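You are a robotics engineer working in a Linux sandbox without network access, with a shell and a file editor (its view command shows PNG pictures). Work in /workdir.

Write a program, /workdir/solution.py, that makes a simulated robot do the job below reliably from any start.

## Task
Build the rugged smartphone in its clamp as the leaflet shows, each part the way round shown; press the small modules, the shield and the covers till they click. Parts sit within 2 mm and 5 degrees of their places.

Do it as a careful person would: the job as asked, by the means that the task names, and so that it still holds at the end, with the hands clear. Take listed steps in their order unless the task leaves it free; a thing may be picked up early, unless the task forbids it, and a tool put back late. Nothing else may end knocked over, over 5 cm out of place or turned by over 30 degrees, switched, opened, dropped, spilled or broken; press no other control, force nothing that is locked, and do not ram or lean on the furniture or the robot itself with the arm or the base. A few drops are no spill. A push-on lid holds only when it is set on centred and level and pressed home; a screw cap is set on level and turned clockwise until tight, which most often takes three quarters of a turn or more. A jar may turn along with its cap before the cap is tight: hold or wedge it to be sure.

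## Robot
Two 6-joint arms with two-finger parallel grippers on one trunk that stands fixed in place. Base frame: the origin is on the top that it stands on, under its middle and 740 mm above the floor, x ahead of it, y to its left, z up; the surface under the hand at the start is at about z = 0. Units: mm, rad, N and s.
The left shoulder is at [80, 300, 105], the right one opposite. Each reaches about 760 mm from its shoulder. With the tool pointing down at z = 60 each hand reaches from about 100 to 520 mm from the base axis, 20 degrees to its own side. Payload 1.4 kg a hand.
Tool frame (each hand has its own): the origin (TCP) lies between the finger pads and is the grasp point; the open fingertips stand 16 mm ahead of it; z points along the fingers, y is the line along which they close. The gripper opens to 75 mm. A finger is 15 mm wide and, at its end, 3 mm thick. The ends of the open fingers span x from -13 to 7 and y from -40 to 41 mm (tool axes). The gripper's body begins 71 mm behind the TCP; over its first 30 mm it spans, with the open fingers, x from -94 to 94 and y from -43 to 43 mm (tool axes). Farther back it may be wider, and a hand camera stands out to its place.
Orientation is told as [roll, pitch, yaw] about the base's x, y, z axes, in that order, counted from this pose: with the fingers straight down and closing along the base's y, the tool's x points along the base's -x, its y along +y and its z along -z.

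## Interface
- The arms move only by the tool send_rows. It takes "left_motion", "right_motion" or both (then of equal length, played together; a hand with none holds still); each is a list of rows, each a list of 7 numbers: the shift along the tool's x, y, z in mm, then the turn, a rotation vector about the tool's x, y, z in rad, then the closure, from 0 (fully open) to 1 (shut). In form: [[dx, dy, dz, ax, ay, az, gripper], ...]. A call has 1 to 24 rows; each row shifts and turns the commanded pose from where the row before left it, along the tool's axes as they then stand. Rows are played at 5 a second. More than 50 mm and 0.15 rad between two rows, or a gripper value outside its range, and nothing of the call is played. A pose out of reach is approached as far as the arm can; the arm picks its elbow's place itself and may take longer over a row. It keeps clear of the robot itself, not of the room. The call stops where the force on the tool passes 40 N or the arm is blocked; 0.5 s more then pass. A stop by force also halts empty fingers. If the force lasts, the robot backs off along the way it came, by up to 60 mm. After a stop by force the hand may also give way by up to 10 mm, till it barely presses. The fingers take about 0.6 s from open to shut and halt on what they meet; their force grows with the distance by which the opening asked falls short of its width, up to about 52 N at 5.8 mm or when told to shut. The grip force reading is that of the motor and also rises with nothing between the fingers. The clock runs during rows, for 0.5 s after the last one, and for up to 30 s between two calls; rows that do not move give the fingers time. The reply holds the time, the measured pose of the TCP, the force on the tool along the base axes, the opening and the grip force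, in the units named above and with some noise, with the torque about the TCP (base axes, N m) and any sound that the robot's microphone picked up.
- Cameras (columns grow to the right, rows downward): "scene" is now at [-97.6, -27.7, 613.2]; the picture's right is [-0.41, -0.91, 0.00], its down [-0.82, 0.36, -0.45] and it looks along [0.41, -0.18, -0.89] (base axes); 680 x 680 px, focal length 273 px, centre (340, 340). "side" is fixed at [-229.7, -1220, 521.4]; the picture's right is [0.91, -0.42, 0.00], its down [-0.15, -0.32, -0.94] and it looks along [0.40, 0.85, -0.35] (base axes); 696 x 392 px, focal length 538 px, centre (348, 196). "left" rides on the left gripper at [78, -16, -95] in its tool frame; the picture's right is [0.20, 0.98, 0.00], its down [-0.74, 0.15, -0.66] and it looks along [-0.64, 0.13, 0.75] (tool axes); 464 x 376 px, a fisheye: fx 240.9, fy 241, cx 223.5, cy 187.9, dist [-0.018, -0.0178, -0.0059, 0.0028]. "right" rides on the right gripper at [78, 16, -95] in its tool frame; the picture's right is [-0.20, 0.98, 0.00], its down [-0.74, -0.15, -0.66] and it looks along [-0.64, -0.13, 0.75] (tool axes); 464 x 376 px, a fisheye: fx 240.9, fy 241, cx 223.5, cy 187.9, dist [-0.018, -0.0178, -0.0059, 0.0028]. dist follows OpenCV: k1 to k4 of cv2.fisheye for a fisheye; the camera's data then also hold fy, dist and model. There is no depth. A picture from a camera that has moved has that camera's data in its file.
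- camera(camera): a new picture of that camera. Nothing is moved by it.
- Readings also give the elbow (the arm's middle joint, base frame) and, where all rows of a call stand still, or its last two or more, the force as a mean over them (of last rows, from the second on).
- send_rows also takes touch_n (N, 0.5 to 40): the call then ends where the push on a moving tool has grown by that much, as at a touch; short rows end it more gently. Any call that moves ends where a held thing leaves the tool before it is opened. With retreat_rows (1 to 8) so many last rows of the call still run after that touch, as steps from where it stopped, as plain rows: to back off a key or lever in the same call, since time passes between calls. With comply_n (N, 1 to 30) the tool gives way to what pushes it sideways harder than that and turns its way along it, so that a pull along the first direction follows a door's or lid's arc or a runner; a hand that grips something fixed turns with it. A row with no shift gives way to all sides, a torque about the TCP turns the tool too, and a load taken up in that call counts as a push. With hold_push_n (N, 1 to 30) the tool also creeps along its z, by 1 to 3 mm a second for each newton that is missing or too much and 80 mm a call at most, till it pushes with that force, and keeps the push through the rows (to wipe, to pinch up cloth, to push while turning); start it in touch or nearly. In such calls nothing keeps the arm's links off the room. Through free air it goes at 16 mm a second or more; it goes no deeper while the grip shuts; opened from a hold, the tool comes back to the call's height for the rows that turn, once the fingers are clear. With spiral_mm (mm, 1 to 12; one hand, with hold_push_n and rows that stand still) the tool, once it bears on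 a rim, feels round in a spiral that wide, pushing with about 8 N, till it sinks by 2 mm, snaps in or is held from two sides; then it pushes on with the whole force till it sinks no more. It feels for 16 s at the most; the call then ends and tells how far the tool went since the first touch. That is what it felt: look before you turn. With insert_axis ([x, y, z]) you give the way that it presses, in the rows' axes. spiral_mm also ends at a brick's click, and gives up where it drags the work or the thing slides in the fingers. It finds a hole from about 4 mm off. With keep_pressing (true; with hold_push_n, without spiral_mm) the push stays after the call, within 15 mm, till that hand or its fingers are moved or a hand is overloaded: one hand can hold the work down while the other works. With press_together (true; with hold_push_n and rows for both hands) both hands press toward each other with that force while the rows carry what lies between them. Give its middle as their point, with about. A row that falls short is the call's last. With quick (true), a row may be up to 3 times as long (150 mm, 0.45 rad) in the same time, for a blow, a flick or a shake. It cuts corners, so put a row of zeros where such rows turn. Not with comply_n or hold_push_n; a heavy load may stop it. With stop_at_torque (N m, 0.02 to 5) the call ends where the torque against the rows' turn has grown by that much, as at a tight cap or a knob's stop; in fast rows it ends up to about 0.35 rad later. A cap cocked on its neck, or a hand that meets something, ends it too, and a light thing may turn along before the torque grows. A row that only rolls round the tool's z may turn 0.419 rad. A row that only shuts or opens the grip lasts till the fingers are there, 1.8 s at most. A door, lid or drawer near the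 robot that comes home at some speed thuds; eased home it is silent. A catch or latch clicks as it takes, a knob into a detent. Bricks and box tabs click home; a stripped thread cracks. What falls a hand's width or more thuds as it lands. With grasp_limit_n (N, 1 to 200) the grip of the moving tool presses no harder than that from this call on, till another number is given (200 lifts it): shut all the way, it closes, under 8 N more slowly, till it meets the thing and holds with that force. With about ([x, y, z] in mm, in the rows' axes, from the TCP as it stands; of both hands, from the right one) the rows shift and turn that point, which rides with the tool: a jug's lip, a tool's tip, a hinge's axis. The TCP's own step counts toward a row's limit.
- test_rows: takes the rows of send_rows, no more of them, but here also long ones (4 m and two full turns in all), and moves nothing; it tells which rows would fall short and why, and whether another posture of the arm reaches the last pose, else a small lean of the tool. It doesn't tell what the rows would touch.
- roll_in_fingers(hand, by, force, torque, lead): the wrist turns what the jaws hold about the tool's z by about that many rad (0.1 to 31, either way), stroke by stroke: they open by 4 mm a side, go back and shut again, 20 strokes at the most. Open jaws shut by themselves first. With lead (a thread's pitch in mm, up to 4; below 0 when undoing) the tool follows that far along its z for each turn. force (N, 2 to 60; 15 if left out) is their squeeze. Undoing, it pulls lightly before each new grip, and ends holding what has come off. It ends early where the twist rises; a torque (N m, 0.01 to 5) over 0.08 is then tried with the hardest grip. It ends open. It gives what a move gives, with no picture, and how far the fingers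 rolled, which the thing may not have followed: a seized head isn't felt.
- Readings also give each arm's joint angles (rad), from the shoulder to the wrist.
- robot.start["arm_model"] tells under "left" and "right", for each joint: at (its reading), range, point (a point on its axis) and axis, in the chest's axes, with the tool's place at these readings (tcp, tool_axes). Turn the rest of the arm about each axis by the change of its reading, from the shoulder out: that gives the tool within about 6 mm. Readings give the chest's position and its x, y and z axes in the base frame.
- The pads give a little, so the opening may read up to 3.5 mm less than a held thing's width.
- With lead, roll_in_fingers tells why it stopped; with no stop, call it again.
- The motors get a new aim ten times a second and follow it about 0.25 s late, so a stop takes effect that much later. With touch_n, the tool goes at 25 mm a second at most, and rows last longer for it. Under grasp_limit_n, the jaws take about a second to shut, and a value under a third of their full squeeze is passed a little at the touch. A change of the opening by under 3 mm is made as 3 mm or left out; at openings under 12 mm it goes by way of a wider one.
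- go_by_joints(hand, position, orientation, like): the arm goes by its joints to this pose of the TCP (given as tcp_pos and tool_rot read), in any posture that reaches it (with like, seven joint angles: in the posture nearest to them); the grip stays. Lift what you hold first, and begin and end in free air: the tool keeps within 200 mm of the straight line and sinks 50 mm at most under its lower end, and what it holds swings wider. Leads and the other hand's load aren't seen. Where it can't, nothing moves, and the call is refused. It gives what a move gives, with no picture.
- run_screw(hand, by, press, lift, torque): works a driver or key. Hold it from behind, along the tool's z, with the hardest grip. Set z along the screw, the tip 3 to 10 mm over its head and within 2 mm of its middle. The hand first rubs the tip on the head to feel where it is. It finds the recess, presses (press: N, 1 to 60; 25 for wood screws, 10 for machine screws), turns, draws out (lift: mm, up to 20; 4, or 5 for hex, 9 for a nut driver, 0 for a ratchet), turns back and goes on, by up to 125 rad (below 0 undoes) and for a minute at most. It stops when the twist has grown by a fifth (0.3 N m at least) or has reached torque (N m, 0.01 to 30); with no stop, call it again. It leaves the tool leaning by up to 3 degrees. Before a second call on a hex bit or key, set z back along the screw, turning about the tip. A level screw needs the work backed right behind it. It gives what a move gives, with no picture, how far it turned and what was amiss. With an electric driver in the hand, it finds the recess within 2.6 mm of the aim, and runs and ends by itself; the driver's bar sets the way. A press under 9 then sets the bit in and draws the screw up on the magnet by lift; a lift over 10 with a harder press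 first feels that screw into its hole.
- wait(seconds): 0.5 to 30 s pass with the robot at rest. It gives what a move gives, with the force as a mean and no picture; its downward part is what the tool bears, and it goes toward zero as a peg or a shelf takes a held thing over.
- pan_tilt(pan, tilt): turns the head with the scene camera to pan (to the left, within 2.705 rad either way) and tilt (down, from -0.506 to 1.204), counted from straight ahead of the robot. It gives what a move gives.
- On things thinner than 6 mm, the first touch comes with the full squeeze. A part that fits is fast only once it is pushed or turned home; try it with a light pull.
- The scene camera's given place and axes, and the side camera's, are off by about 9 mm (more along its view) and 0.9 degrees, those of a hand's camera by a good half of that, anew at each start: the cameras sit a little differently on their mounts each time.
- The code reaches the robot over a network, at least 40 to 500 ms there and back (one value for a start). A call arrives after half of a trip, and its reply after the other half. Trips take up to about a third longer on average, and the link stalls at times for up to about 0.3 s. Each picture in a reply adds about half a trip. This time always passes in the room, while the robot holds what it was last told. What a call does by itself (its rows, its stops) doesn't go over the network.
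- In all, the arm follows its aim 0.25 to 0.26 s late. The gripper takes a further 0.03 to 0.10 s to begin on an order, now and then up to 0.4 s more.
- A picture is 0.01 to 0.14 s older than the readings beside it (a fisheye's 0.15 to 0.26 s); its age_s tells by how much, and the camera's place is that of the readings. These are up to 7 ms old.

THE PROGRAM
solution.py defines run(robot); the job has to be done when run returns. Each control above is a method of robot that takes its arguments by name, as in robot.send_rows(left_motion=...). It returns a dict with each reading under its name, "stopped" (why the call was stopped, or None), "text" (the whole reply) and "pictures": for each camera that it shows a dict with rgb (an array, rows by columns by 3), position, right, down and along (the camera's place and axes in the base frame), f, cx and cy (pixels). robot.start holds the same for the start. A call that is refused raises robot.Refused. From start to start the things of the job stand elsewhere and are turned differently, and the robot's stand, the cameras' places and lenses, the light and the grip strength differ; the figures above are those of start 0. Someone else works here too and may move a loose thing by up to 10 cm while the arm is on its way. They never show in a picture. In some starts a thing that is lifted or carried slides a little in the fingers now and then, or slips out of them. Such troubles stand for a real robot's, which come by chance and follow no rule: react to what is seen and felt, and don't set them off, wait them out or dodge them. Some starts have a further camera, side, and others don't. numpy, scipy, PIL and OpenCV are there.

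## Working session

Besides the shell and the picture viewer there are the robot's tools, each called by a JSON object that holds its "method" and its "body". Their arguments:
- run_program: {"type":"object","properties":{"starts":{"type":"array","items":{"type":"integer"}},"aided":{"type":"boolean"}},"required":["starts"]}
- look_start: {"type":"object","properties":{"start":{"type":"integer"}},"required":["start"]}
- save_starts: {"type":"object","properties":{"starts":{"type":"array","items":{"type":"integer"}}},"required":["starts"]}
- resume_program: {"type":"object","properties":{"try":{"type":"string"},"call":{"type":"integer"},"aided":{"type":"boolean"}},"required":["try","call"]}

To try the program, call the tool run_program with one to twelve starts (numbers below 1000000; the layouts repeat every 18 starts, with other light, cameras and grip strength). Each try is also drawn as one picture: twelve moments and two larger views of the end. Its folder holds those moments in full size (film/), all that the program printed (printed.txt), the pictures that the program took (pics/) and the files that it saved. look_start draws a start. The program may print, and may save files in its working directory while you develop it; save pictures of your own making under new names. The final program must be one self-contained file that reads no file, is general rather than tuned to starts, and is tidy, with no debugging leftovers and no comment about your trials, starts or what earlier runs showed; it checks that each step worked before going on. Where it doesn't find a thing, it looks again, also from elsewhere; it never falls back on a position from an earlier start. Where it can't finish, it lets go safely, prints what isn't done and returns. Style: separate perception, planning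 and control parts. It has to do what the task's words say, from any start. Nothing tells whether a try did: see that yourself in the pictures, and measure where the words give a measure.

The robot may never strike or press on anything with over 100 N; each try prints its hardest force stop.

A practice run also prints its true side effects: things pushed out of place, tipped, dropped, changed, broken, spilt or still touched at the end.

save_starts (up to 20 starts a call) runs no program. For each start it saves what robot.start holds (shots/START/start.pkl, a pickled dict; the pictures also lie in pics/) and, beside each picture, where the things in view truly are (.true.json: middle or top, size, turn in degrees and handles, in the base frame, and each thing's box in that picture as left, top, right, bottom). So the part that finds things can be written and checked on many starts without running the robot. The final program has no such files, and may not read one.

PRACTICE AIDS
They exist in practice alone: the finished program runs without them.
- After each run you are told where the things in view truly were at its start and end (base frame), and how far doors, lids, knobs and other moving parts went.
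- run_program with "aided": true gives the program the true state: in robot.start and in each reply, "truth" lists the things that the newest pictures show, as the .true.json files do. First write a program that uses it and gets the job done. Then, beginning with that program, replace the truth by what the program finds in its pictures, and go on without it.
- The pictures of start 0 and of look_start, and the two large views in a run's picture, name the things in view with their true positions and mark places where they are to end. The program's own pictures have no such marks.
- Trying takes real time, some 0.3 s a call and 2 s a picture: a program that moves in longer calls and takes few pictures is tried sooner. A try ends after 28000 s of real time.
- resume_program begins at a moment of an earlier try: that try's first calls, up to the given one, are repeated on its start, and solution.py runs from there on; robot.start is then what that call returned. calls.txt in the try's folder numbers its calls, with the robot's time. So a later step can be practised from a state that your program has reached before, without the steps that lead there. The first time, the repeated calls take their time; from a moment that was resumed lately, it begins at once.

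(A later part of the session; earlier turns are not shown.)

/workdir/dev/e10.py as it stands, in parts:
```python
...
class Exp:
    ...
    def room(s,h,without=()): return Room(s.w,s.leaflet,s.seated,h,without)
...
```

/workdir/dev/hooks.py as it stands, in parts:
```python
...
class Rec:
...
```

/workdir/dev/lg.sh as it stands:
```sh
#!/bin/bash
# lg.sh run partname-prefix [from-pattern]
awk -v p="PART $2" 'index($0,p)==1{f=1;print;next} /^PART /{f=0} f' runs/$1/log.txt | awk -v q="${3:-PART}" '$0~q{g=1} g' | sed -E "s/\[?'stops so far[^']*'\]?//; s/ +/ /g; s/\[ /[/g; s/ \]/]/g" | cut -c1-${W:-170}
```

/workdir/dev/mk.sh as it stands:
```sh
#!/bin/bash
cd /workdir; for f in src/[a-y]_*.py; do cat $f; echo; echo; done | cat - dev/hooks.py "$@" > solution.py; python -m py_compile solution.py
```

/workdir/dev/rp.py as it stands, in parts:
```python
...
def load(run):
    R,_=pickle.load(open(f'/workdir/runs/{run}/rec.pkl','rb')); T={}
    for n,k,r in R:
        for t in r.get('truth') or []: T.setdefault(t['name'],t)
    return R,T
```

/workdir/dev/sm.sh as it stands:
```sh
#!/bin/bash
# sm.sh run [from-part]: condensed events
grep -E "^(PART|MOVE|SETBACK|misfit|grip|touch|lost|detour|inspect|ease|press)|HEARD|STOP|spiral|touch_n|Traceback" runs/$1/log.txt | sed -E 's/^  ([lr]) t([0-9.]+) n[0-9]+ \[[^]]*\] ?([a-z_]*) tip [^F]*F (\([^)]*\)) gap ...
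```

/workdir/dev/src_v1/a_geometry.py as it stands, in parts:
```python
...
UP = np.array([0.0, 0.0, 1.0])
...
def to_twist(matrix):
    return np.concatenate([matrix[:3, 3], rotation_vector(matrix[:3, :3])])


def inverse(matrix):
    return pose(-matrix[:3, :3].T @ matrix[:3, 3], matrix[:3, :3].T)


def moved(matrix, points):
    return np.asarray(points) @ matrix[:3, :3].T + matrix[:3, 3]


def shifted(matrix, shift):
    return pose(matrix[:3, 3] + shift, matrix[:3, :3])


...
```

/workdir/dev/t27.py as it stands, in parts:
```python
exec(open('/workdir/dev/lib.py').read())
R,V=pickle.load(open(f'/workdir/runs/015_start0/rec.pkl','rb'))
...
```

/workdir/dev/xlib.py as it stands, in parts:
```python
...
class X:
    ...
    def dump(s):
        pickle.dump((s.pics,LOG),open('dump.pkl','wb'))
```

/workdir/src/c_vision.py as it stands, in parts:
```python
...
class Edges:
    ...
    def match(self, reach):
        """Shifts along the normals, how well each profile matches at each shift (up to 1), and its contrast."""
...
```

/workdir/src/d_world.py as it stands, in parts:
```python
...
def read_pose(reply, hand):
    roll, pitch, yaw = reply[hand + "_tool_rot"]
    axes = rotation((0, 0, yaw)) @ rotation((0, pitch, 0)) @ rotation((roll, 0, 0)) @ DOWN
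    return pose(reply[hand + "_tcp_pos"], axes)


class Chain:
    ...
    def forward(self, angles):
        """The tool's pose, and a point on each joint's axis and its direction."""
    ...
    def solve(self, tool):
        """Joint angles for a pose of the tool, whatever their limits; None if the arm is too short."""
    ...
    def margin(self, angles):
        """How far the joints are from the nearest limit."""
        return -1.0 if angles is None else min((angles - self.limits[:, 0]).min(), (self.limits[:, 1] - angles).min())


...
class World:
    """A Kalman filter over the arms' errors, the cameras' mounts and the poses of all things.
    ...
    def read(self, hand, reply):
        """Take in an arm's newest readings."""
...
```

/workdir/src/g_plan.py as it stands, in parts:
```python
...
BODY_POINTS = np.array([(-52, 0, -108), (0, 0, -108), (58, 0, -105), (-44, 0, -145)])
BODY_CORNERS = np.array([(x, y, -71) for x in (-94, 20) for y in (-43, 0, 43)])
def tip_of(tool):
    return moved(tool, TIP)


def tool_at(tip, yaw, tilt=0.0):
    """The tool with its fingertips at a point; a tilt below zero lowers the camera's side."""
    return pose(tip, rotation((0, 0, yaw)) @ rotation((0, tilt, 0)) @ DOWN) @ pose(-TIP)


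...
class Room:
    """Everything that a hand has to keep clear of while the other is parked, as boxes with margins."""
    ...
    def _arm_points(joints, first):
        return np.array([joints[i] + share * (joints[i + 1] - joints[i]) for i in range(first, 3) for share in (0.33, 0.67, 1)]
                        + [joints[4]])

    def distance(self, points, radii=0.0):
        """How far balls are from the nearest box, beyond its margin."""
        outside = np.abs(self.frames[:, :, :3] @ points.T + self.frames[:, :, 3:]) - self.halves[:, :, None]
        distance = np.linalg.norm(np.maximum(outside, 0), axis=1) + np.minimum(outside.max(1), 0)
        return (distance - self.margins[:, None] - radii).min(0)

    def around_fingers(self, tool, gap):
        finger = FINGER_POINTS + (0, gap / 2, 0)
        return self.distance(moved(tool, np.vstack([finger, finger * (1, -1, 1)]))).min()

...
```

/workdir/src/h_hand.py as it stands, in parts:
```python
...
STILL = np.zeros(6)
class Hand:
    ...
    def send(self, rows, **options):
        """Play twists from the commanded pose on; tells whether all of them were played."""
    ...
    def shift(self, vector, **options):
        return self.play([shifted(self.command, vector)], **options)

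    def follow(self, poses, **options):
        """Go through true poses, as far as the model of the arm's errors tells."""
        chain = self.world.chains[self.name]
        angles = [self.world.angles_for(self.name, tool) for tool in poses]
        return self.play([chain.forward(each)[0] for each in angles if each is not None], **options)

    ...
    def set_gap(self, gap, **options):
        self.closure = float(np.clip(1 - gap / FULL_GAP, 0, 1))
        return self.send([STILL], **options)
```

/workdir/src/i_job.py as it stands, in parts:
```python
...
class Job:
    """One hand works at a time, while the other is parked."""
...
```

```bash
cd /workdir && W=150 dev/lg.sh 016_start16 "small teal" | grep -v "^ fit [^s]" | head -40
```

```text
PART small teal camera
direct 0.08
MOVE small teal camera (left x 3) 0.00 place
 l t179.2 n11 [-65.06 -192.42 9.] tip [221.25 -47.24 22.21] F (0.60 -1.20 0.00) gap 23.00 
look left small teal camera #90
inspect small teal camera ((0.48 0.82 1.00 1.00)) (1.27 0.05)
 fit small teal camera sup 0.82 n 147 sur 8.4 
 fit silver battery sup 0.66 n 520 sur 17.8 
 l t184.1 n2 [-0.38 0.04 25.06] tip [220.34 -48.87 8.2] F (0.10 -2.70 6.00) gap 23.00 
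look left small teal camera #92
 fit small teal camera sup 0.70 n 137 sur 2.3 
 fit silver battery sup 0.68 n 549 sur 7.1 
 l t188.3 n1 [1.03 -6.45 -5.06] tip [215.56 -49.53 7.73] F (0.00 1.10 0.20) gap 23.00 
 l t189.4 n1 [0.59 -1.43 -4.12] tip [213.3 -47.17 7.63] F (-0.60 3.30 -0.30) gap 23.00 
 l t190.6 n1 [-1.13 -0.06 -3.37] tip [212.93 -47.97 10.41] F (-1.50 4.90 -0.30) gap 23.00 
 l t191.8 n1 [-0.64 0.25 -1.49] tip [212.94 -50.16 10.59] F (1.50 -4.50 0.30) gap 23.00 
 l t192.9 n1 [0.6 0.44 -1.37] tip [212.31 -48.87 10.55] F (0.00 1.00 -0.10) gap 23.00 
 l t194.0 n1 [-0.17 0.64 -1.41] tip [212.48 -49.59 11.55] F (2.70 -7.30 0.60) gap 23.00 
 l t195.1 n1 [0.21 0.64 -0.8] tip [212.46 -48.88 11.28] F (-0.30 -0.50 0.80) gap 23.00 
 l t196.2 n1 [-0.19 0.56 -0.96] tip [213.39 -49.21 13.35] F (2.20 -7.60 -0.10) gap 23.00 
 l t197.4 n1 [0.06 0.13 10.2] tip [213.62 -49.8 6.97] F (-1.00 5.70 -0.20) gap 23.00 
 l t198.6 n1 [0.48 0.04 3.05] tip [214.12 -50.29 4.16] F (-1.00 1.90 -0.50) gap 23.00 
 l t199.7 n1 [0.72 -0.22 0.64] tip [214.13 -48.68 3.2] F (-0.20 -0.20 0.80) gap 23.00 
look left small teal camera #104
 fit small teal camera sup 0.52 n 164 sur 42.6 REJECTED
inspect small teal camera ((0.21 0.52 0.58 1.00)) (1.93 0.03)
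 fit silver battery sup 0.70 n 545 sur 4.2 
SETBACK the small teal camera is not where it was
 l t205.4 n8 [-1.62 -51.79 -93.49] tip [163.11 -57.5 91.36] F (-0.30 0.20 -0.70) gap 9.00 
look left None #106
 fit silver battery sup 0.75 n 256 sur 1.0 
 l t211.9 n17 [8.23 6.56 -0.35] tip [161.94 -57.12 92.31] F (0.60 -2.20 -0.40) gap 9.00 
look left None #108
 fit silver battery sup 0.76 n 176 sur 4.3 
 l t215.9 n9 [-161.69 15.76 3.13] tip [303.23 16.8 96.81] F (-1.70 2.00 -0.20) gap 9.00 
look left None #110
 fit silver battery sup 0.67 n 375 sur 7.7 
 l t223.2 n24 [-9.16 -122.42 5.41] tip [216.82 -83.09 89.16] F (-2.30 7.00 -2.40) gap 9.00 
 l t226.3 n11 [-52.87 -14.86 1.69] tip [180.99 -123.1 91.11] F (1.00 -1.10 -0.20) gap 9.00 
look left None #113
```

```bash
cd /workdir && W=130 dev/lg.sh 016_start16 "large black" "spiral" | grep -v "^ fit" | head -20; W=150 dev/lg.sh 016_start9 "green" | grep -v "^ fit [^g]" | head -70
```

```text
 l t165.0 n2 [0. 0. 0.] spiral_mm tip [400.31 25.57 20.22] F (-3.70 1.20 10.40) gap 14.80 
 l t166.2 n1 [-1.74 0.5 -13.11] tip [400.22 25.25 21.72] F (-8.10 4.50 4.10) gap 14.80 
 l t167.3 n1 [-0.69 0.2 -5.17] tip [400.21 25.38 22.32] F (-7.90 4.30 -1.40) gap 14.80 
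look left large black camera #82
 taken [0. 0. 0. 0. 0. 0.] [0. 0. 0. 0. 0. 0.]
misfit large black camera 0.73 1.30 1.72 TRUE [398.0, 18.0] yaw 0.0 tilt 1 z [19.0, 28.0]
 l t169.6 n2 [1.93 -0.35 13.86] tip [399.54 24.98 21.03] F (-0.30 -1.60 10.80) gap 14.80 
 l t170.9 n2 [1.93 -0.35 13.86] tip [399.55 25.58 19.2] F (-0.70 -1.70 15.50) gap 14.80 HEARD snap 
 l t172.2 n2 [-3.85 0.69 -27.73] tip [399.54 25.61 21.15] F (-7.30 5.20 1.80) gap 14.80 
 l t173.6 n1 [0. 0. 0.] tip [399.71 25.49 20.27] F (-1.90 -1.50 4.20) gap 19.90 
 l t174.7 n1 [-2.76 -0.23 -18.07] tip [399.61 25.57 21.33] F (-7.80 4.90 -4.20) gap 19.90 
look left large black camera #88
 taken [0. 0. 0. 0. 0. 0.] [0. 0. 0. 0. 0. 0.]
misfit large black camera 0.19 -0.10 0.06 TRUE [398.0, 18.0] yaw 0.0 tilt 0 z [18.0, 27.0]
PART green main board
direct 0.00
MOVE green main board (right y 2) 0.00 place
 r t475.6 n11 [146.08 -132.18 -2.35] tip [266.09 -200.94 38.33] F (1.70 0.60 0.60) gap 42.90 
look right green main board #258
inspect green main board ((0.43 0.76 1.00 1.00) (0.14 0.45 0.97 1.00)) (0.27 0.00)
 fit green main board sup 0.75 n 718 sur 0.6 
 r t477.6 n2 [0.45 -1.35 28.05] tip [265.04 -201.6 10.66] F (0.00 1.10 0.50) gap 42.90 
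look right green main board #260
 fit green main board sup 0.73 n 696 sur 2.5 
 r t479.5 n1 [0.69 -1.25 -0.51] tip [265.81 -203.03 10.24] F (3.10 1.00 0.60) gap 42.90 
 r t480.3 n1 [0.29 0.27 6.06] tip [265.88 -203.23 4.81] F (0.30 0.60 1.70) gap 42.90 
look right green main board #263
 fit green main board sup 0.70 n 664 sur 3.4 
 r t481.9 n1 [0.1 0.25 0.52] tip [264.27 -203.82 3.67] F (-1.80 -0.20 0.10) gap 42.90 
 r t482.8 n1 [-1.01 -0.01 -0.42] tip [265.38 -203.16 3.75] F (-0.30 0.60 -0.20) gap 42.90 
 r t484.2 n1 [0. 0. 0.] tip [265.47 -203.26 3.75] F (-2.60 -1.10 0.00) gap 29.80 
look right green main board #267
 fit green main board sup 0.71 n 650 sur 2.9 
 taken [0. 0. 0. 0. 0. 0.] [0. 0. 0. 0. 0. 0.]
grip green main board [0.1 -0.26 -0.57] -1.20
 r t486.4 n1 [-0.35 1.27 -18.29] tip [265.17 -203.14 20.18] F (-0.20 0.00 -1.40) gap 29.80 
look right green main board #269
 fit green main board sup 0.73 n 648 sur 3.3 
 taken [0. 0. 0. 0. 0. 0.] [0. 0. 0. 0. 0. 0.]
 r t490.8 n15 [-163.05 -6.48 -13.95] tip [366.42 -60.99 41.93] F (0.40 -0.40 0.10) gap 29.80 
look right green main board #271
 fit green main board sup 0.69 n 649 sur 1.8 
room 8.76 77.82
 r t492.4 n1 [0.26 1.23 9.38] tip [366.26 -61.14 32.62] F (1.30 1.70 0.40) gap 29.80 
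look right green main board #273
 fit green main board sup 0.70 n 649 sur 2.5 
 fit gold camera sup 0.75 n 145 sur 2.2 
 r t494.1 n1 [0.24 0.02 6.03] tip [366.04 -61.12 26.28] F (3.50 4.20 0.00) gap 29.80 
look right green main board #275
 fit green main board sup 0.66 n 650 sur 3.4 
 fit gold camera sup 0.71 n 174 sur 0.4 
 r t496.9 n1 [0.54 0.2 0.31] tip [365.2 -61.42 24.69] F (0.50 0.00 0.80) gap 29.80 
 r t497.7 n1 [0.14 -0.48 -1.03] tip [365.12 -61.4 24.57] F (-0.10 -0.10 -0.80) gap 29.80 
 r t498.6 n1 [0.12 -0.44 -0.9] tip [365. -61.42 24.98] F (0.50 -0.40 0.00) gap 29.80 
 r t499.6 n1 [0.11 -0.48 -0.6] tip [365.74 -61.45 24.19] F (1.80 0.60 1.10) gap 29.80 
 r t500.5 n1 [0.1 -0.08 -1.07] tip [365.46 -61.57 24.61] F (0.60 0.00 -0.10) gap 29.80 
 r t501.4 n1 [0.03 -0.23 -0.82] tip [365.12 -61.86 24.75] F (0.30 0.30 -1.80) gap 29.80 
 r t502.2 n1 [-0.15 -0.4 -0.74] tip [365.34 -61.7 25.13] F (1.20 0.20 -0.30) gap 29.80 
 r t520.1 n2 [0. 0. 0.] spiral_mm tip [366.99 -61.34 16.98] F (-3.80 -2.00 10.10) gap 29.80 
 r t520.9 n1 [-0.51 0.37 -12.84] tip [367.23 -61.26 18.06] F (-6.30 -4.50 2.80) gap 29.80 
look right green main board #285
 fit green main board sup 0.59 n 571 sur 20.1 
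 taken [2.5 0. 2.5 0. 0.2 0.] [1.52 -0.22 1.9 -0.01 -0.01 0.01]
 fit gold camera sup 0.69 n 176 sur 3.3 
misfit green main board 0.57 0.03 0.57 TRUE [375.0, -57.0] yaw -90.0 tilt 0 z [18.0, 25.0]
 r t528.7 n1 [0. 0. 0.] tip [366.7 -61.06 18.52] F (-3.50 -2.40 3.60) gap 34.40 
 r t529.8 n2 [-0.09 0.5 -20.25] tip [373.54 -54.56 29.53] F (-4.00 -4.00 -0.40) gap 34.60 
look right green main board #288
 fit green main board sup 0.29 n 707 sur 21.2 
 taken [2.5 2.5 2.5 0.2 0.2 0.2] [-7.95 5.28 12.83 0.04 0.14 -0.01]
misfit green main board 7.81 9.54 3.31 TRUE [382.0, -50.0] yaw -90.0 tilt 2 z [27.0, 36.0]
direct 0.01
MOVE green main board (right y 2) 0.00 place
 r t533.4 n6 [-8. -6.36 -28.64] tip [379.79 -46.91 53.43] F (-2.10 -2.40 -0.10) gap 43.50 
look right green main board #290
 fit green main board sup 0.18 n 777 sur 89.3 
 taken [2.5 2.5 2.5 0.2 0.2 0.2] [-0.51 6.79 -4.68 0.06 0.15 0.04]
 fit gold camera sup 0.75 n 146 sur 2.1 
 r t535.4 n2 [2.5 -8.7 29.41] tip [389.05 -47.59 29.12] F (3.50 3.30 3.00) gap 43.50 
look right green main board #292
 fit green main board sup 0.72 n 758 sur 2.3 
 taken [0. 0. 0. 0. 0. 0.] [0. 0. 0. 0. 0. 0.]
 fit gold camera sup 0.75 n 145 sur 1.0 
 r t537.4 n1 [7.05 7.02 -8.08] tip [381.88 -57.12 28.02] F (1.80 2.30 -0.70) gap 43.50 
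```

```bash
cd /workdir && cat > dev/txt.py <<'E'
import pickle,sys,re
R,V=pickle.load(open(f'/workdir/runs/{sys.argv[1]}/rec.pkl','rb'))
for i in map(int,sys.argv[2:]):
    n,k,r=R[i]; print(i,n,{a:b for a,b in k.items() if 'motion' not in a},'|',' / '.join(l for l in r['text'].split('\n') if not re.match(r'(chest|head|truth|\S*(torque|elbow|grip_force))',l))[:700])
E
python dev/txt.py 016_start3 621 623 629 645
```

```text
621 send_rows {} | t: 1058.3 / left_tcp_pos: [195.1, 317.7, 21.4] / left_tool_rot: [-0.036, 0.01, 2.018] / left_contact_force: [-0.2, -1.0, 0.7] / left_finger_gap: 66.6 / left_joint angles: [-0.473, -0.571, 0.0, 2.646, 1.03, 1.56, 1.546] / right_tcp_pos: [269.7, -446.1, 134.3] / right_tool_rot: [-0.012, -0.021, -0.555] / right_contact_force: [-0.3, 0.1, -1.2] / right_finger_gap: 26.0 / right_joint angles: [-0.593, 0.086, 0.0, 1.696, 1.339, 1.583, -0.038] / left joints allow a turn about the tool's z of: [1.571, 0.0]
623 send_rows {} | t: 1061.2 / left_tcp_pos: [195.2, 317.9, 21.3] / left_tool_rot: [-0.037, 0.011, 2.019] / left_contact_force: [-0.4, 0.4, -0.1] / left_finger_gap: 66.6 / left_joint angles: [-0.475, -0.569, 0.0, 2.646, 1.028, 1.559, 1.545] / left hand out of reach, approached as far as the arm can: row 1 (row 1: the arm would meet the robot's body; short by 11.0 mm and 0.0 rad) / right_tcp_pos: [269.7, -446.1, 134.3] / right_tool_rot: [-0.012, -0.021, -0.555] / right_contact_force: [-0.7, 0.1, 0.4] / right_finger_gap: 26.0 / right_joint angles: [-0.595, 0.086, 0.0, 1.696, 1.339, 1.583, -0.038] / left joints allow a turn about the tool's z of: [1.571, 0.0]
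629 send_rows {'grasp_limit_n': 22} | t: 1068.4 / left_tcp_pos: [194.1, 318.3, 19.7] / left_tool_rot: [-0.033, 0.012, 2.023] / left_contact_force: [0.9, -0.2, -0.2] / left_mean force: [-0.29, -0.47, -0.02] / left_finger_gap: 53.5 / left_joint angles: [-0.483, -0.569, 0.0, 2.653, 1.025, 1.557, 1.539] / right_tcp_pos: [269.7, -446.1, 134.3] / right_tool_rot: [-0.012, -0.021, -0.555] / right_contact_force: [0.3, 0.4, -0.7] / right_mean force: [-0.38, 0.09, 0.06] / right_finger_gap: 26.0 / right_joint angles: [-0.595, 0.086, 0.0, 1.696, 1.339, 1.583, -0.038] / left joints allow a turn about the tool's z of: [1.571, 0.0]
645 send_rows {} | t: 1089.5 / left_tcp_pos: [193.9, 318.4, 19.6] / left_tool_rot: [-0.031, 0.012, 2.023] / left_contact_force: [0.1, 0.1, 0.3] / left_finger_gap: 66.6 / left_joint angles: [-0.485, -0.567, 0.0, 2.653, 1.025, 1.557, 1.536] / left hand out of reach, approached as far as the arm can: row 1 (row 1: the arm would meet the robot's body; short by 12.0 mm and 0.0 rad) / right_tcp_pos: [269.7, -446.1, 134.3] / right_tool_rot: [-0.012, -0.021, -0.557] / right_contact_force: [-0.3, 0.3, -0.1] / right_finger_gap: 26.0 / right_joint angles: [-0.595, 0.086, 0.0, 1.696, 1.339, 1.583, -0.038] / left joints allow a turn about the tool's z of: [1.571, 0.0]
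```

```bash
cd /workdir && cat > dev/x1.py <<'E'


def run(robot):
    rb=Rec(robot); job=Job(rb); w=job.world; hand=job.hands['left']; rng=np.random.default_rng(0)
    def st(tag):
        r=hand.reply; d=to_twist(inverse(hand.command)@w.postures['left'].tool)
        print('%-9s t%.1f'%(tag,r['t']),np.array(r['left_tcp_pos']),'F',r['left_contact_force'],'meas-cmd',d[:3].round(1),(d[3:]*1000).round(),r['stopped'] or '')
    def gbj():
        r=hand.reply
        try: hand.reply=rb.go_by_joints(hand='left',position=r['left_tcp_pos'],orientation=r['left_tool_rot'],like=r['left_joint angles'])
        except rb.Refused as e: print('REFUSED',e); return
        hand.command=read_pose(r,'left'); w.read('left',hand.reply)
    hand.closure=1.0
    for k,P in enumerate([(330,420),(420,400)]):
        hand.follow([tool_at((*P,60),0.3)]*2); st('arrive')
        hand.follow([tool_at((*P,12),0.3)]); 
        hand.send([STILL]*2,hold_push_n=12,spiral_mm=2.5); st('spiral')
        gbj(); st('gbj')
        if k==0: print(hand.reply['text'][:60].replace('\n','/'),[l for l in hand.reply['text'].split('\n') if not l.startswith(('left_','right_','t:','chest','head'))])
        hand.shift(UP*25); st('up')
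        for Q in [(330,120),(200,560),(330,120)]:
            hand.follow([tool_at((*Q,150),0.0)]*2); st('far')
    out=[]
    for gap in (75,40,10):
        hand.follow([tool_at((300,300,100),0.0)]); hand.set_gap(gap); gbj()
        for i in range(110):
            rad,hd=rng.uniform(85,190),rng.uniform(-1.6,1.6); T=tool_at((80+rad*np.cos(hd),300+rad*np.sin(hd),rng.choice([4,30,62])),hd+rng.uniform(-2.3,2.3),rng.choice([0,0,0,-.24,.3]))
            ch=w.chains['left']
            if ch.margin(ch.solve(T))<0.02: continue
            M=shifted(T,np.array([np.cos(hd),np.sin(hd),0])*(260-rad)); rows=[to_twist(inverse(hand.command)@M),to_twist(inverse(M)@T)]
            try: r=rb.test_rows(left_motion=[[*map(float,x),hand.closure] for x in rows]); out.append((gap,T,M,r['text']))
            except rb.Refused as e: print(e); break
    pickle.dump(out,open('tr.pkl','wb')); print(len(out),out[0][3][:300],'|',out[1][3][:300])
E
dev/mk.sh dev/x1.py
```

```text
(no output)
```

{"method": "run_program", "body": {"starts": [16], "aided": true}}

```text
start 16: the program ran to its end; ended at 209 s after 346 calls; force stops 0; side effects: none; picture: runs/017_start16/film.png
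truly, at the start (base frame, mm): green main board middle [212.0, 320.0, 4.0], turned -9.0 degrees; silver battery middle [288.0, -19.0, 5.0], turned -94.0 degrees; large black camera middle [303.0, 148.0, 4.0], turned 142.0 degrees; gold camera middle [280.0, 88.0, 4.0], turned -90.0 degrees; white earpiece middle [456.0, -195.0, 4.0], turned -122.0 degrees; loudspeaker middle [462.0, 26.0, 4.0], turned 19.0 degrees; blue charging module middle [579.0, -309.0, 4.0], turned 35.0 degrees; yellow card reader middle [461.0, -123.0, 3.0], turned 111.0 degrees; silver buzzer middle [232.0, -383.0, 3.0], turned 69.0 degrees; red headphone jack middle [133.0, 201.0, 4.0], turned 21.0 degrees; black camera cover middle [214.0, -283.0, 7.0], turned -9.0 degrees; grey speaker cover middle [337.0, -236.0, 7.0], turned -146.0 degrees; orange battery door middle [372.0, -450.0, 7.0], turned 148.0 degrees; copper shield middle [478.0, 265.0, 3.0], turned 63.0 degrees; leaflet middle [624.0, -50.0, 133.0], turned -90.0 degrees
truly, at the end (base frame, mm): green main board middle [212.0, 320.0, 4.0], turned -9.0 degrees; silver battery middle [288.0, -19.0, 5.0], turned -94.0 degrees; large black camera middle [303.0, 148.0, 4.0], turned 142.0 degrees; gold camera middle [280.0, 88.0, 4.0], turned -90.0 degrees; white earpiece middle [456.0, -195.0, 4.0], turned -122.0 degrees; loudspeaker middle [462.0, 26.0, 4.0], turned 19.0 degrees; blue charging module middle [579.0, -309.0, 4.0], turned 35.0 degrees; yellow card reader middle [461.0, -123.0, 3.0], turned 111.0 degrees; silver buzzer middle [232.0, -383.0, 3.0], turned 69.0 degrees; red headphone jack middle [133.0, 201.0, 4.0], turned 21.0 degrees; black camera cover middle [214.0, -283.0, 7.0], turned -9.0 degrees; grey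 speaker cover middle [337.0, -236.0, 7.0], turned -146.0 degrees; orange battery door middle [372.0, -450.0, 7.0], turned 148.0 degrees; copper shield middle [478.0, 265.0, 3.0], turned 63.0 degrees; leaflet middle [624.0, -50.0, 133.0], turned -90.0 degrees
arrive    t1.8 [334.3 421.9  78.4] F [4.1, 2.4, 0.3] meas-cmd [-0.3  0.2  1. ] [-1.  3. -0.] 
spiral    t21.6 [335.1 422.3  14.6] F [0.5, 0.3, 8.9] meas-cmd [-0.5  0.3 16.6] [-1.  4. 10.] 
gbj       t22.7 [334.8 422.6  15.8] F [1.9, -0.2, 0.6] meas-cmd [ 0.2  0.4 -1.2] [-0.  0. -3.] 
t: 22.7/left_tcp_pos: [334.8, 422.6, 15.8]/left_tool_rot: [0 []
up        t23.8 [334.1 421.7  38.1] F [1.1, -0.3, -0.7] meas-cmd [ 1.1 -0.3  1.5] [-0.  8. -2.] 
far       t26.5 [330.8 118.6 167.7] F [-1.6, 1.2, -0.9] meas-cmd [ 1.9 -0.6  2. ] [ 10. -10.   0.] 
far       t29.8 [201.7 561.2 169.6] F [-0.9, -1.9, -0.6] meas-cmd [ 0.6 -0.3 -0.2] [-4. -3. -3.] 
far       t32.9 [328.9 130.3 169.6] F [-1.0, 1.9, -0.3] meas-cmd [0. 0. 0.] [0. 0. 0.] 
arrive    t35.4 [422.9 400.7  80.8] F [-3.9, -0.6, -1.6] meas-cmd [ 1.1 -0.1 -0.3] [-6. -5. -2.] 
spiral    t55.5 [425.7 400.2  14.6] F [0.9, 0.6, 10.7] meas-cmd [-0.4 -1.4 17.8] [-2. -4.  7.] 
gbj       t56.6 [425.2 400.4  15.9] F [-0.3, -1.3, -0.2] meas-cmd [ 0.4  0.3 -1.3] [-0.  0. -2.] 
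up        t57.7 [424.1 400.3  35.9] F [-0.3, 0.6, -1.8] meas-cmd [1.6 0.6 3.7] [-0.  9. -2.] 
far       t60.3 [333.6 124.3 167. ] F [0.7, -0.6, -0.5] meas-cmd [0. 0. 0.] [0. 0. 0.] 
far       t63.6 [201.1 561.2 172.5] F [-0.8, -2.3, -2.4] meas-cmd [ 1.2 -0.3 -3.1] [-10.   1.  -3.] 
far       t66.7 [328.2 128.9 167.5] F [-4.3, 2.8, -2.0] meas-cmd [0. 0. 0.] [0. 0. 0.] 
321 every row is in reach | left hand would fall short: row 2 (row 2: the arm would meet the robot's body; short by 26.0 mm and 0.0 rad; no clear posture reaches the last pose from here)
```

```bash
cd /workdir && cat > dev/t29.py <<'E'
exec(open('/workdir/dev/lib.py').read())
out=pickle.load(open('runs/017_start16/tr.pkl','rb')); R,V=pickle.load(open('runs/017_start16/rec.pkl','rb'))
w=World(R[0][2]); w.values['left','joints']*=0; room=Room(w,'left'); ch=w.chains['left']
import collections; print(collections.Counter(re.sub(r'[0-9.]+','#',t)[:110] for _,_,_,t in out))
rows=[]
for gap,T,M,t in out:
    if 'row 1' in t: continue
    bad='every row' not in t; a=ch.solve(T); j=ch.forward(a)[1]
    balls=np.vstack([moved(T,BODY_POINTS),room._arm_points(j,2)[1:]]); ua=j[1]+np.linspace(0,0.6,4)[:,None]*(j[2]-j[1])
    own=np.linalg.norm(balls[:4,None]-ua,axis=2).min()-80
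    rows.append((gap,bad,room.around_fingers(T,gap),room.around_fingers(T,75),room.distance(balls,42).min(),room.distance(moved(T,BODY_CORNERS),5).min(),own,np.hypot(*(tip_of(T)[:2]-(80,300))),tip_of(T)[2]))
X=np.array(rows); m=X[:,[2,4,5,6]].min(1)
print('bad though my room > -3 (gap, bad, fingers, fingers75, balls, corners, own, radius, z)'); print(X[(X[:,1]>0)&(m>-3)].round())
print('good, total',(X[:,1]==0).sum(),'good with my room<5:'); print(X[(X[:,1]==0)&(m<5)].round())
E
OMP_NUM_THREADS=1 python dev/t29.py
```

```text
Traceback (most recent call last):
  File "/workdir/dev/t29.py", line 2, in <module>
    out=pickle.load(open('runs/017_start16/tr.pkl','rb')); R,V=pickle.load(open('runs/017_start16/rec.pkl','rb'))
                                                                           ~~~~^^^^^^^^^^^^^^^^^^^^^^^^^^^^^^^^^
FileNotFoundError: [Errno 2] No such file or directory: 'runs/017_start16/rec.pkl'
```

```bash
cd /workdir && sed -i "s#R,V=pickle.load(open('runs/017_start16/rec.pkl','rb'))#R,V=pickle.load(open('runs/016_start16/rec.pkl','rb'))#" dev/t29.py && OMP_NUM_THREADS=1 python dev/t29.py
```

```text
Counter({'every row is in reach': 239, "left hand would fall short: row # (row #: the arm would meet the robot's body; short by # mm and # rad; no cle": 63, 'left hand would fall short: row #, # (row #: joint # at its end (# is at the shoulder); short by # mm and # ra': 8, "left hand would fall short: row #, # (row #: the arm would meet the robot's body; short by # mm and # rad; no ": 8, "left hand would fall short: row # (row #: the arm would meet the robot's body; short by # mm and # rad; anothe": 2, 'left hand would fall short: row # (row #: joint # at its end (# is at the shoulder); short by # mm and # rad; ': 1})
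bad though my room > -3 (gap, bad, fingers, fingers75, balls, corners, own, radius, z)
[[ 75.   1.   1.   1.  28.  41.  23. 142.   4.]
 [ 75.   1.   1.   1.   2.  47.   4. 126.   4.]
 [ 75.   1.   9.   9.  32.  31.  45. 116.  62.]
 [ 75.   1.  12.  12.  34.  41.  42. 123.  30.]
 [ 75.   1.   1.   1.  20.  15.  19. 101.  30.]
 [ 75.   1.  15.  15.  28.  32.  32. 113.  30.]
 [ 75.   1.  10.  10.  30.  29.  34. 112.   4.]
 [ 75.   1.  46.  46.   7.  49.  -1. 129.   4.]
 [ 75.   1.  10.  10.  13.  13.  14.  93.  30.]
 [ 75.   1.  27.  27.  40.  22.  26. 125.   4.]
 [ 75.   1.  15.  15.  37.  40.  42. 119.  30.]
 [ 75.   1.  66.  66.   8.  68.   7. 137.   4.]
 [ 75.   1.   4.   4.  25.  21.  27. 109.  30.]
 [ 75.   1.  16.  16.  48.  31.  50. 119.  62.]
 [ 40.   1.  75.  72.   0.  63.   4. 142.  30.]
 [ 40.   1.  17.   0.  64.  57.  49. 144.   4.]
 [ 40.   1.  33.  17.  29.  11.  15. 116.   4.]
 [ 40.   1.  52.  49.  -1.  42.  -1.  98.  62.]
 [ 40.   1.   2. -12.   6.   1.  13.  89.  30.]
 [ 40.   1.  21.   6.  29.  34.  17. 115.   4.]
 [ 40.   1.  23.   7.  32.   2.  36. 107.  62.]
 [ 40.   1.  11.   8.  43.  48.  32. 128.   4.]
 [ 40.   1.  20.   2.  16.  16.  11.  87.   4.]
 [ 40.   1.   1.  -9.   4.  14.  12.  90.   4.]
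 [ 40.   1.  56.  47.  41.  35.  36. 166.   4.]
 [ 10.   1.  97.  99.   6.  88.   1. 157.  30.]
 [ 10.   1.  34.  17.   1.  31.   2.  87.  30.]
 [ 10.   1.  16.  -7.   4.  12.   5.  86.   4.]
 [ 10.   1.  21.  -7.  10.  11.  10.  91.   4.]
 [ 10.   1.  18.   5.  30.  26.  27. 110.  30.]
 [ 10.   1.  18.  16.  -1.  12.  13. 100.  30.]]
good, total 239 good with my room<5:
[[ 75.   0.  59.  59.  -6.  39. -12.  98.  62.]
 [ 75.   0.  33.  33.  16.  42.   5.  86.  62.]
 [ 75.   0.  29.  29.  -6.  22. -17.  97.   4.]
 [ 40.   0.  22.  17.   7.  24.   5.  94.  30.]
 [ 40.   0.  62.  63.  14.  77.   1. 179.   4.]
 [ 40.   0.  49.  39.  14.  30.   2. 131.   4.]
 [ 40.   0.  17.  16.   3.  10.  -0.  86.  62.]
 [ 40.   0.  17.   8.  11.   2.  10.  88.  62.]
 [ 40.   0.  32.  22.   4.  58.  -0.  97.  30.]
 [ 40.   0.  67.  65.  13.  59.   4. 118.  62.]
 [ 10.   0.  21.  20. -10.  42. -10. 121.  30.]
 [ 10.   0.  19.  30.   9.  40.   1. 101.  30.]
 [ 10.   0.  21.  24.  -1.  32.  -5.  89.  30.]
 [ 10.   0.  51.  39.  10.  38.  -6. 167.   4.]]
```

```bash
cd /workdir && W=105 dev/sm.sh 016_start11 | grep -v "^insp\|^touch" | sed 's/STOP it sank and bears again, or is held from two sides; the comm/STOP/' | head -80
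```

```text
PART large black camera
MOVE large black camera (left x 1) 0.00 place
grip [0.16 -0.2 0.37] -1.10
   l 133.6 spiral_mm (-1.00 -0.60 -0.50) STOP it sank and bears again, or is held from two sides; the com
mf 0.26 -0.01 0.11 TRUE [398, 118] yaw -90 tilt 0 z [18, 27]
PART small teal camera
MOVE small teal camera (left x 3) 0.00 place
grip [-0.14 -0.29 -0.33] -1.00
   l 224 spiral_mm (1.90 -1.40 11.40)
mf 1.99 3.20 9.59 TRUE [363, 118] yaw 90 tilt 1 z [19, 29]
   l 261.5 spiral_mm (0.80 -3.70 9.60)
mf 0.33 1.10 0.62 TRUE [363, 118] yaw 89 tilt 7 z [19, 29]
   l 309.6 spiral_mm (-1.40 -0.40 11.20)
mf 0.31 2.05 1.05 TRUE [363, 118] yaw 90 tilt 4 z [19, 29]
   l 314.7  (0.40 -2.10 15.20)  HEARD snap
mf 0.12 -0.05 0.13 TRUE [362, 118] yaw 90 tilt 0 z [18, 27]
PART white earpiece
MOVE white earpiece (left x 3) -0.12 place
   l 379.3  (0.90 -0.60 4.70) STOP the force on the tool passed its limit at 43 N (the readings
SETBACK no good grip
detour 3.59 4.66
MOVE white earpiece (left x 3) -0.62 spot
grip [-0.24 0.32 -0.19] -1.10
MOVE white earpiece (left x 1) 0.00 place
grip [0.1 0.14 0.26] -1.10
   l 478.2 spiral_mm (-0.80 3.00 10.70)
mf 0.23 1.43 1.43 TRUE [348, 118] yaw 90 tilt 1 z [19, 26]
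   l 482.1  (2.40 0.60 18.70)  HEARD snap
mf 0.42 0.01 0.06 TRUE [347, 118] yaw 90 tilt 0 z [18, 25]
PART gold camera
MOVE gold camera (left x 3) 0.00 place
grip [-0.22 -0.31 -0.06] -1.00
   l 523.3 spiral_mm (-1.30 -0.40 -0.30) STOP it sank and bears again, or is held from two sides; the com
mf 0.31 -0.02 0.32 TRUE [378, 118] yaw -90 tilt 0 z [18, 27]
PART green main board
MOVE green main board (left x 1) 0.00 place
grip [0.21 -0.31 -0.99] -1.00
   l 578.7 spiral_mm (3.20 1.40 11.90)
mf 0.28 -0.11 1.15 TRUE [375, 93] yaw -90 tilt 0 z [18, 25]
mf 0.19 -0.07 0.70 TRUE [375, 93] yaw -90 tilt 0 z [18, 25]
PART copper shield
MOVE copper shield (left x 3) 0.00 place
grip [-0.37 1.56 0.72] -1.30
   l 636.7 spiral_mm (-1.50 1.20 9.50)
mf 1.52 0.10 1.21 TRUE [369, 93] yaw -90 tilt 1 z [21, 28]
   l 665.2 spiral_mm (-0.80 0.90 9.80)
mf 1.65 -0.39 1.73 TRUE [369, 93] yaw -90 tilt 2 z [22, 29]
   l 697.8 spiral_mm (-1.90 1.90 10.00)
mf 1.07 -0.19 0.61 TRUE [368, 92] yaw -90 tilt 1 z [21, 28]
   l 702.7  (2.30 0.20 15.80)  HEARD snap
mf 0.31 -0.02 0.07 TRUE [368, 93] yaw -90 tilt 0 z [21, 27]
PART red headphone jack
MOVE red headphone jack (right y 0) 0.00 place
grip [-0.15 0.46 -0.88] -1.10
   r 773.9 spiral_mm (-1.80 -0.30 10.40)
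mf 1.19 0.58 0.72 TRUE [348, -19] yaw 90 tilt 2 z [20, 28]
   r 822.5 spiral_mm (-4.20 -3.60 9.10)
mf 0.99 0.06 0.38 TRUE [349, -19] yaw 90 tilt 1 z [20, 27]
mf 2.72 1.40 3.52 TRUE [348, -19] yaw 76 tilt 0 z [20, 27]
MOVE red headphone jack (right y 0) 0.00 place
grip [0.06 0.19 -0.43] -1.10
   r 879.6 spiral_mm (-0.30 0.00 1.10) STOP 
mf 0.28 -0.03 0.09 TRUE [348, -19] yaw 90 tilt 0 z [18, 25]
PART blue charging module
MOVE blue charging module (right y 0) 0.00 place
grip [-1.5 0.26 -2.2] -0.90
grip [-0.8 0.16 -0.77] -0.90
   r 949.9 spiral_mm (-2.10 -2.10 9.90)
mf 0.48 1.29 0.83 TRUE [368, -20] yaw -90 tilt 1 z [19, 26]
   r 956.7  (-0.20 2.10 15.90)  HEARD snap
mf 0.08 0.01 0.08 TRUE [368, -20] yaw -90 tilt 0 z [18, 25]
PART loudspeaker
MOVE loudspeaker (right x 3) -0.12 place
grip [-0.21 0.46 -2.73] -0.10
grip [0.1 -0.8 -0.62] -0.90
   r 1038 spiral_mm (-5.50 -5.90 8.70)
mf 0.75 1.23 1.87 TRUE [395, -6] yaw 90 tilt 2 z [19, 28]
   r 1043.8  (2.60 2.10 12.50)  HEARD snap
mf 0.20 0.03 0.39 TRUE [395, -6] yaw 90 tilt 0 z [18, 26]
PART silver buzzer
```

```bash
cd /workdir && W=120 dev/lg.sh 016_start3 "green" "room" | grep -v "^ fit [^g]\|^look" | head -64
```

```text
room 10.60 74.66
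 l t479.6 n1 [-0.77 -1.02 6.35] tip [360.83 95.83 31.71] F (2.60 -2.00 -0.20) gap 30.00 
 fit green main board sup 0.58 n 671 sur 5.1 
 fit gold camera sup 0.74 n 206 sur 0.3 
 l t482.7 n1 [-0.26 -0.49 5.58] tip [360.27 96.46 27.4] F (-0.90 0.90 0.10) gap 30.00 
 l t483.6 n1 [-0.38 0.2 1.06] tip [360.36 96.27 27.28] F (0.60 0.40 1.20) gap 30.00 
 l t484.4 n1 [-0.18 0.1 0.78] tip [361.13 94.52 26.51] F (-0.60 1.10 0.30) gap 30.00 
 l t485.3 n1 [0.84 -0.32 0.33] tip [360.25 95.31 25.01] F (0.90 -0.60 0.40) gap 30.00 
 fit green main board sup 0.62 n 671 sur 6.9 
 fit gold camera sup 0.71 n 215 sur 1.1 
 l t488.8 n1 [1. 0.35 -0.42] tip [360.09 95.6 25.8] F (1.10 -0.40 0.80) gap 30.00 
 l t489.6 n1 [0.31 0.36 0.22] tip [359.98 95.7 25.82] F (-1.10 0.60 -0.40) gap 30.00 
 l t490.5 n1 [0.19 0.36 0.19] tip [360.02 95.65 25.83] F (-0.50 0.10 0.00) gap 30.00 
 l t491.4 n1 [0.21 0.32 0.18] tip [360.16 95.65 25.67] F (-0.70 -0.20 0.50) gap 30.00 
 l t509.6 n2 [0. 0. 0.] spiral_mm tip [361.3 95.43 20.71] F (0.80 -0.50 10.90) gap 30.00 
 l t510.6 n1 [0.43 0.33 -13.86] tip [361.1 94.74 22.1] F (0.30 -0.50 1.90) gap 30.00 
 fit green main board sup 0.61 n 670 sur 5.3 
 taken [0. 0. 0. 0. 0. 0.] [0. 0. 0. 0. 0. 0.]
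 fit gold camera sup 0.74 n 219 sur 1.7 
misfit green main board 0.48 0.94 2.48 TRUE [375.0, 93.0] yaw -89.0 tilt 3 z [18.0, 27.0]
 l t514.2 n1 [1.57 0.64 -9.96] tip [362.81 93.71 24.3] F (-5.40 5.00 -1.40) gap 30.00 
 fit green main board sup 0.63 n 671 sur 1.1 
 taken [0. 0. 0. 0. 0. 0.] [0. 0. 0. 0. 0. 0.]
 fit gold camera sup 0.77 n 215 sur 1.5 
room 10.66 76.86
 l t518.0 n1 [3.83 -2.69 -7.82] tip [361. 93.73 27.74] F (2.90 -2.30 0.10) gap 30.00 
 l t518.9 n1 [1.65 -0.46 -3.67] tip [361.17 95.13 31.41] F (2.20 -2.10 -0.30) gap 30.00 
 fit green main board sup 0.64 n 670 sur 1.0 
 fit gold camera sup 0.74 n 210 sur 2.1 
 l t521.6 n1 [1.07 0.22 4.84] tip [359.76 95.76 26.43] F (2.80 -3.80 1.20) gap 30.00 
 l t522.5 n1 [-0.08 0.62 0.03] tip [359.72 95.59 26.51] F (1.70 -1.60 -0.20) gap 30.00 
 l t523.4 n1 [0.04 0.51 0.08] tip [359.95 95.41 27.] F (-0.80 1.20 -0.10) gap 30.00 
 fit green main board sup 0.64 n 672 sur 0.6 
 fit gold camera sup 0.75 n 214 sur 0.8 
 l t527.2 n1 [0.04 0.6 1.05] tip [360.74 95.77 26.76] F (0.80 -1.50 0.40) gap 30.00 
 l t545.3 n2 [0. 0. 0.] spiral_mm tip [362.93 96.3 20.7] F (-3.50 0.60 9.40) gap 30.00 
 l t546.2 n1 [-0.07 0.5 -11.95] tip [362.88 96.23 21.79] F (-4.80 3.70 2.70) gap 30.00 
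 fit green main board sup 0.56 n 672 sur 1.2 
 taken [0. 0. 0. 0. 0. 0.] [0. 0. 0. 0. 0. 0.]
 fit gold camera sup 0.76 n 222 sur 1.7 
misfit green main board 2.80 1.48 2.86 TRUE [377.0, 93.0] yaw -91.0 tilt 3 z [18.0, 28.0]
 l t549.6 n1 [-0.52 0.87 -10.55] tip [361.16 95.7 27.58] F (-2.00 2.30 0.00) gap 30.00 
 fit green main board sup 0.61 n 671 sur 1.4 
 taken [0. 0. 0. 0. 0. 0.] [0. 0. 0. 0. 0. 0.]
 fit gold camera sup 0.74 n 215 sur 1.1 
room 10.71 76.71
 l t552.5 n1 [-0.79 -0.23 -4.69] tip [359.1 95.16 26.79] F (-4.70 5.60 -1.70) gap 30.00 
 l t553.4 n1 [0.51 1. -4.33] tip [360.85 95.33 29.7] F (2.50 -3.30 -0.20) gap 30.00 
 l t554.4 n1 [0.22 -0.24 -1.61] tip [360.09 95.76 30.63] F (-0.50 -0.10 -0.70) gap 30.00 
 fit green main board sup 0.58 n 670 sur 1.0 
 fit gold camera sup 0.75 n 210 sur 0.3 
 l t557.6 n1 [-0.71 0.37 4.04] tip [361.68 95.84 29.19] F (-0.10 0.20 0.40) gap 30.00 
 l t558.5 n1 [-0.31 -0.86 2.37] tip [361.35 96.06 26.51] F (0.00 0.60 -0.50) gap 30.00 
 l t559.4 n1 [-0.35 -0.46 0.18] tip [360.74 96.35 25.04] F (3.20 -1.90 1.10) gap 30.00 
 l t560.3 n1 [-0.49 -0.08 -0.71] tip [360.72 96.41 24.64] F (0.30 0.00 0.00) gap 30.00 
 l t561.2 n1 [-0.48 -0.02 -0.96] tip [360.36 96.04 25.11] F (-0.20 0.70 -1.40) gap 30.00 
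 fit green main board sup 0.62 n 670 sur 1.0 
 fit gold camera sup 0.73 n 215 sur 0.6 
 l t564.6 n1 [-0.45 0.52 -0.9] tip [360.15 95.44 25.49] F (-1.30 2.60 -2.00) gap 30.00 
 l t582.7 n2 [0. 0. 0.] spiral_mm tip [362.15 96.32 19.79] F (-5.70 1.50 8.20) gap 30.00 
 l t583.8 n1 [-0.18 0.64 -10.42] tip [362.54 96.73 21.02] F (-4.70 3.30 3.20) gap 30.00 
 l t584.7 n1 [-0.07 0.25 -4.06] tip [362.37 96.78 21.48] F (-5.10 2.80 0.70) gap 30.00 
 fit green main board sup 0.56 n 669 sur 2.2 
 taken [0. 0. 0. 0. 0. 0.] [0. 0. 0. 0. 0. 0.]
```

```bash
cd /workdir && W=125 dev/lg.sh 016_start11 "red head" | grep -E "fit red|wider|taken|spiral|misfit|grip|look|touch" | sed 's/red headphone jack//' | head -60; echo; W=125 dev/lg.sh 016_start11 "small teal" | grep -E "fit small|wider|taken|spiral|misfit|grip|look|touch" | sed 's/small teal camera//'| sed -n '8,34p'
```

```text
look right  #429
 fit  sup 0.78 n 147 sur 7.0 
look right  #431
 fit  sup 0.77 n 168 sur 4.9 
look right  #437
 fit  sup 0.78 n 178 sur 1.7 
touch 3.42
look right  #442
 fit  sup 0.69 n 112 sur 5.3 
 fit wider sup 0.70 n 117 sur 5.4 
 fit wider sup 0.72 n 127 sur 3.7 
 fit wider sup 0.66 n 128 sur 4.2 
 taken [0. 0. 0. 0. 0. 0.] [0. 0. 0. 0. 0. 0.]
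grip  [-0.15 0.46 -0.88] -1.10
look right  #444
 fit  sup 0.72 n 116 sur 0.8 
 fit wider sup 0.74 n 117 sur 1.6 
 fit wider sup 0.75 n 122 sur 1.8 
 fit wider sup 0.69 n 124 sur 3.8 
 taken [0. 0. 0. 0. 0. 0.] [0. 0. 0. 0. 0. 0.]
look right  #446
 fit  sup 0.58 n 118 sur 0.7 
 fit wider sup 0.60 n 120 sur 0.8 
 fit wider sup 0.59 n 126 sur 0.7 
 fit wider sup 0.58 n 126 sur 2.6 
look right  #448
 fit  sup 0.54 n 122 sur 0.3 
 fit wider sup 0.56 n 119 sur 0.7 
 fit wider sup 0.57 n 126 sur 0.6 
 fit wider sup 0.54 n 122 sur 0.3 
look right  #453
 fit  sup 0.48 n 121 sur 0.6 
 fit wider sup 0.48 n 121 sur 0.4 
 fit wider sup 0.50 n 130 sur 1.2 
 fit wider sup 0.49 n 125 sur 0.5 
 r t773.9 n2 [0. 0. 0.] spiral_mm tip [344.97 -34.12 18.3] F (-1.80 -0.30 10.40) gap 6.90 
look right  #459
 fit  sup 0.53 n 114 sur 0.5 
 fit wider sup 0.54 n 115 sur 0.9 
 fit wider sup 0.53 n 113 sur 0.7 
 fit wider sup 0.53 n 116 sur 0.3 
 taken [0. 0. 0. 0. 0. 0.] [0. 0. 0. 0. 0. 0.]
misfit  1.19 0.58 0.72 TRUE [348.0, -19.0] yaw 90.0 tilt 2 z [20.0, 28.0]
look right  #470
 fit  sup 0.56 n 123 sur 0.3 
 fit wider sup 0.56 n 123 sur 0.3 
 fit wider sup 0.58 n 129 sur 0.8 
 fit wider sup 0.57 n 125 sur 0.6 
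 taken [0. 0. 0. 0. 0. 0.] [0. 0. 0. 0. 0. 0.]
look right  #475
 fit  sup 0.49 n 119 sur 0.3 
 fit wider sup 0.51 n 120 sur 1.1 
 fit wider sup 0.50 n 129 sur 1.0 
 fit wider sup 0.48 n 123 sur 1.9 
look right  #478
 fit  sup 0.47 n 122 sur 0.2 
 fit wider sup 0.47 n 121 sur 0.2 
 fit wider sup 0.47 n 129 sur 0.5 
 fit wider sup 0.48 n 121 sur 0.4 
 r t822.5 n2 [0. 0. 0.] spiral_mm tip [344.72 -33.36 17.98] F (-4.20 -3.60 9.10) gap 6.90 

look left  #92
 fit  sup 0.66 n 120 sur 0.3 
 fit wider sup 0.66 n 124 sur 0.5 
 fit wider sup 0.67 n 122 sur 0.3 
 fit wider sup 0.67 n 122 sur 0.1 
 taken [0. 0. 0. 0. 0. 0.] [0. 0. 0. 0. 0. 0.]
grip  [-0.14 -0.29 -0.33] -1.00
look left  #94
 fit  sup 0.70 n 126 sur 0.5 
 fit wider sup 0.70 n 123 sur 0.2 
 fit wider sup 0.71 n 121 sur 0.1 
 fit wider sup 0.70 n 121 sur 0.0 
 taken [0. 0. 0. 0. 0. 0.] [0. 0. 0. 0. 0. 0.]
look left  #96
 fit  sup 0.66 n 118 sur 0.7 
 fit wider sup 0.71 n 113 sur 2.7 
 fit wider sup 0.75 n 116 sur 1.5 
 fit wider sup 0.74 n 113 sur 0.9 
look left  #98
 fit  sup 0.63 n 123 sur 1.1 
 fit wider sup 0.60 n 124 sur 2.4 
 fit wider sup 0.59 n 130 sur 2.1 
 fit wider sup 0.59 n 125 sur 0.5 
look left  #100
 fit  sup 0.63 n 122 sur 0.9 
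 fit wider sup 0.60 n 120 sur 2.1 
 fit wider sup 0.61 n 122 sur 2.3 
```

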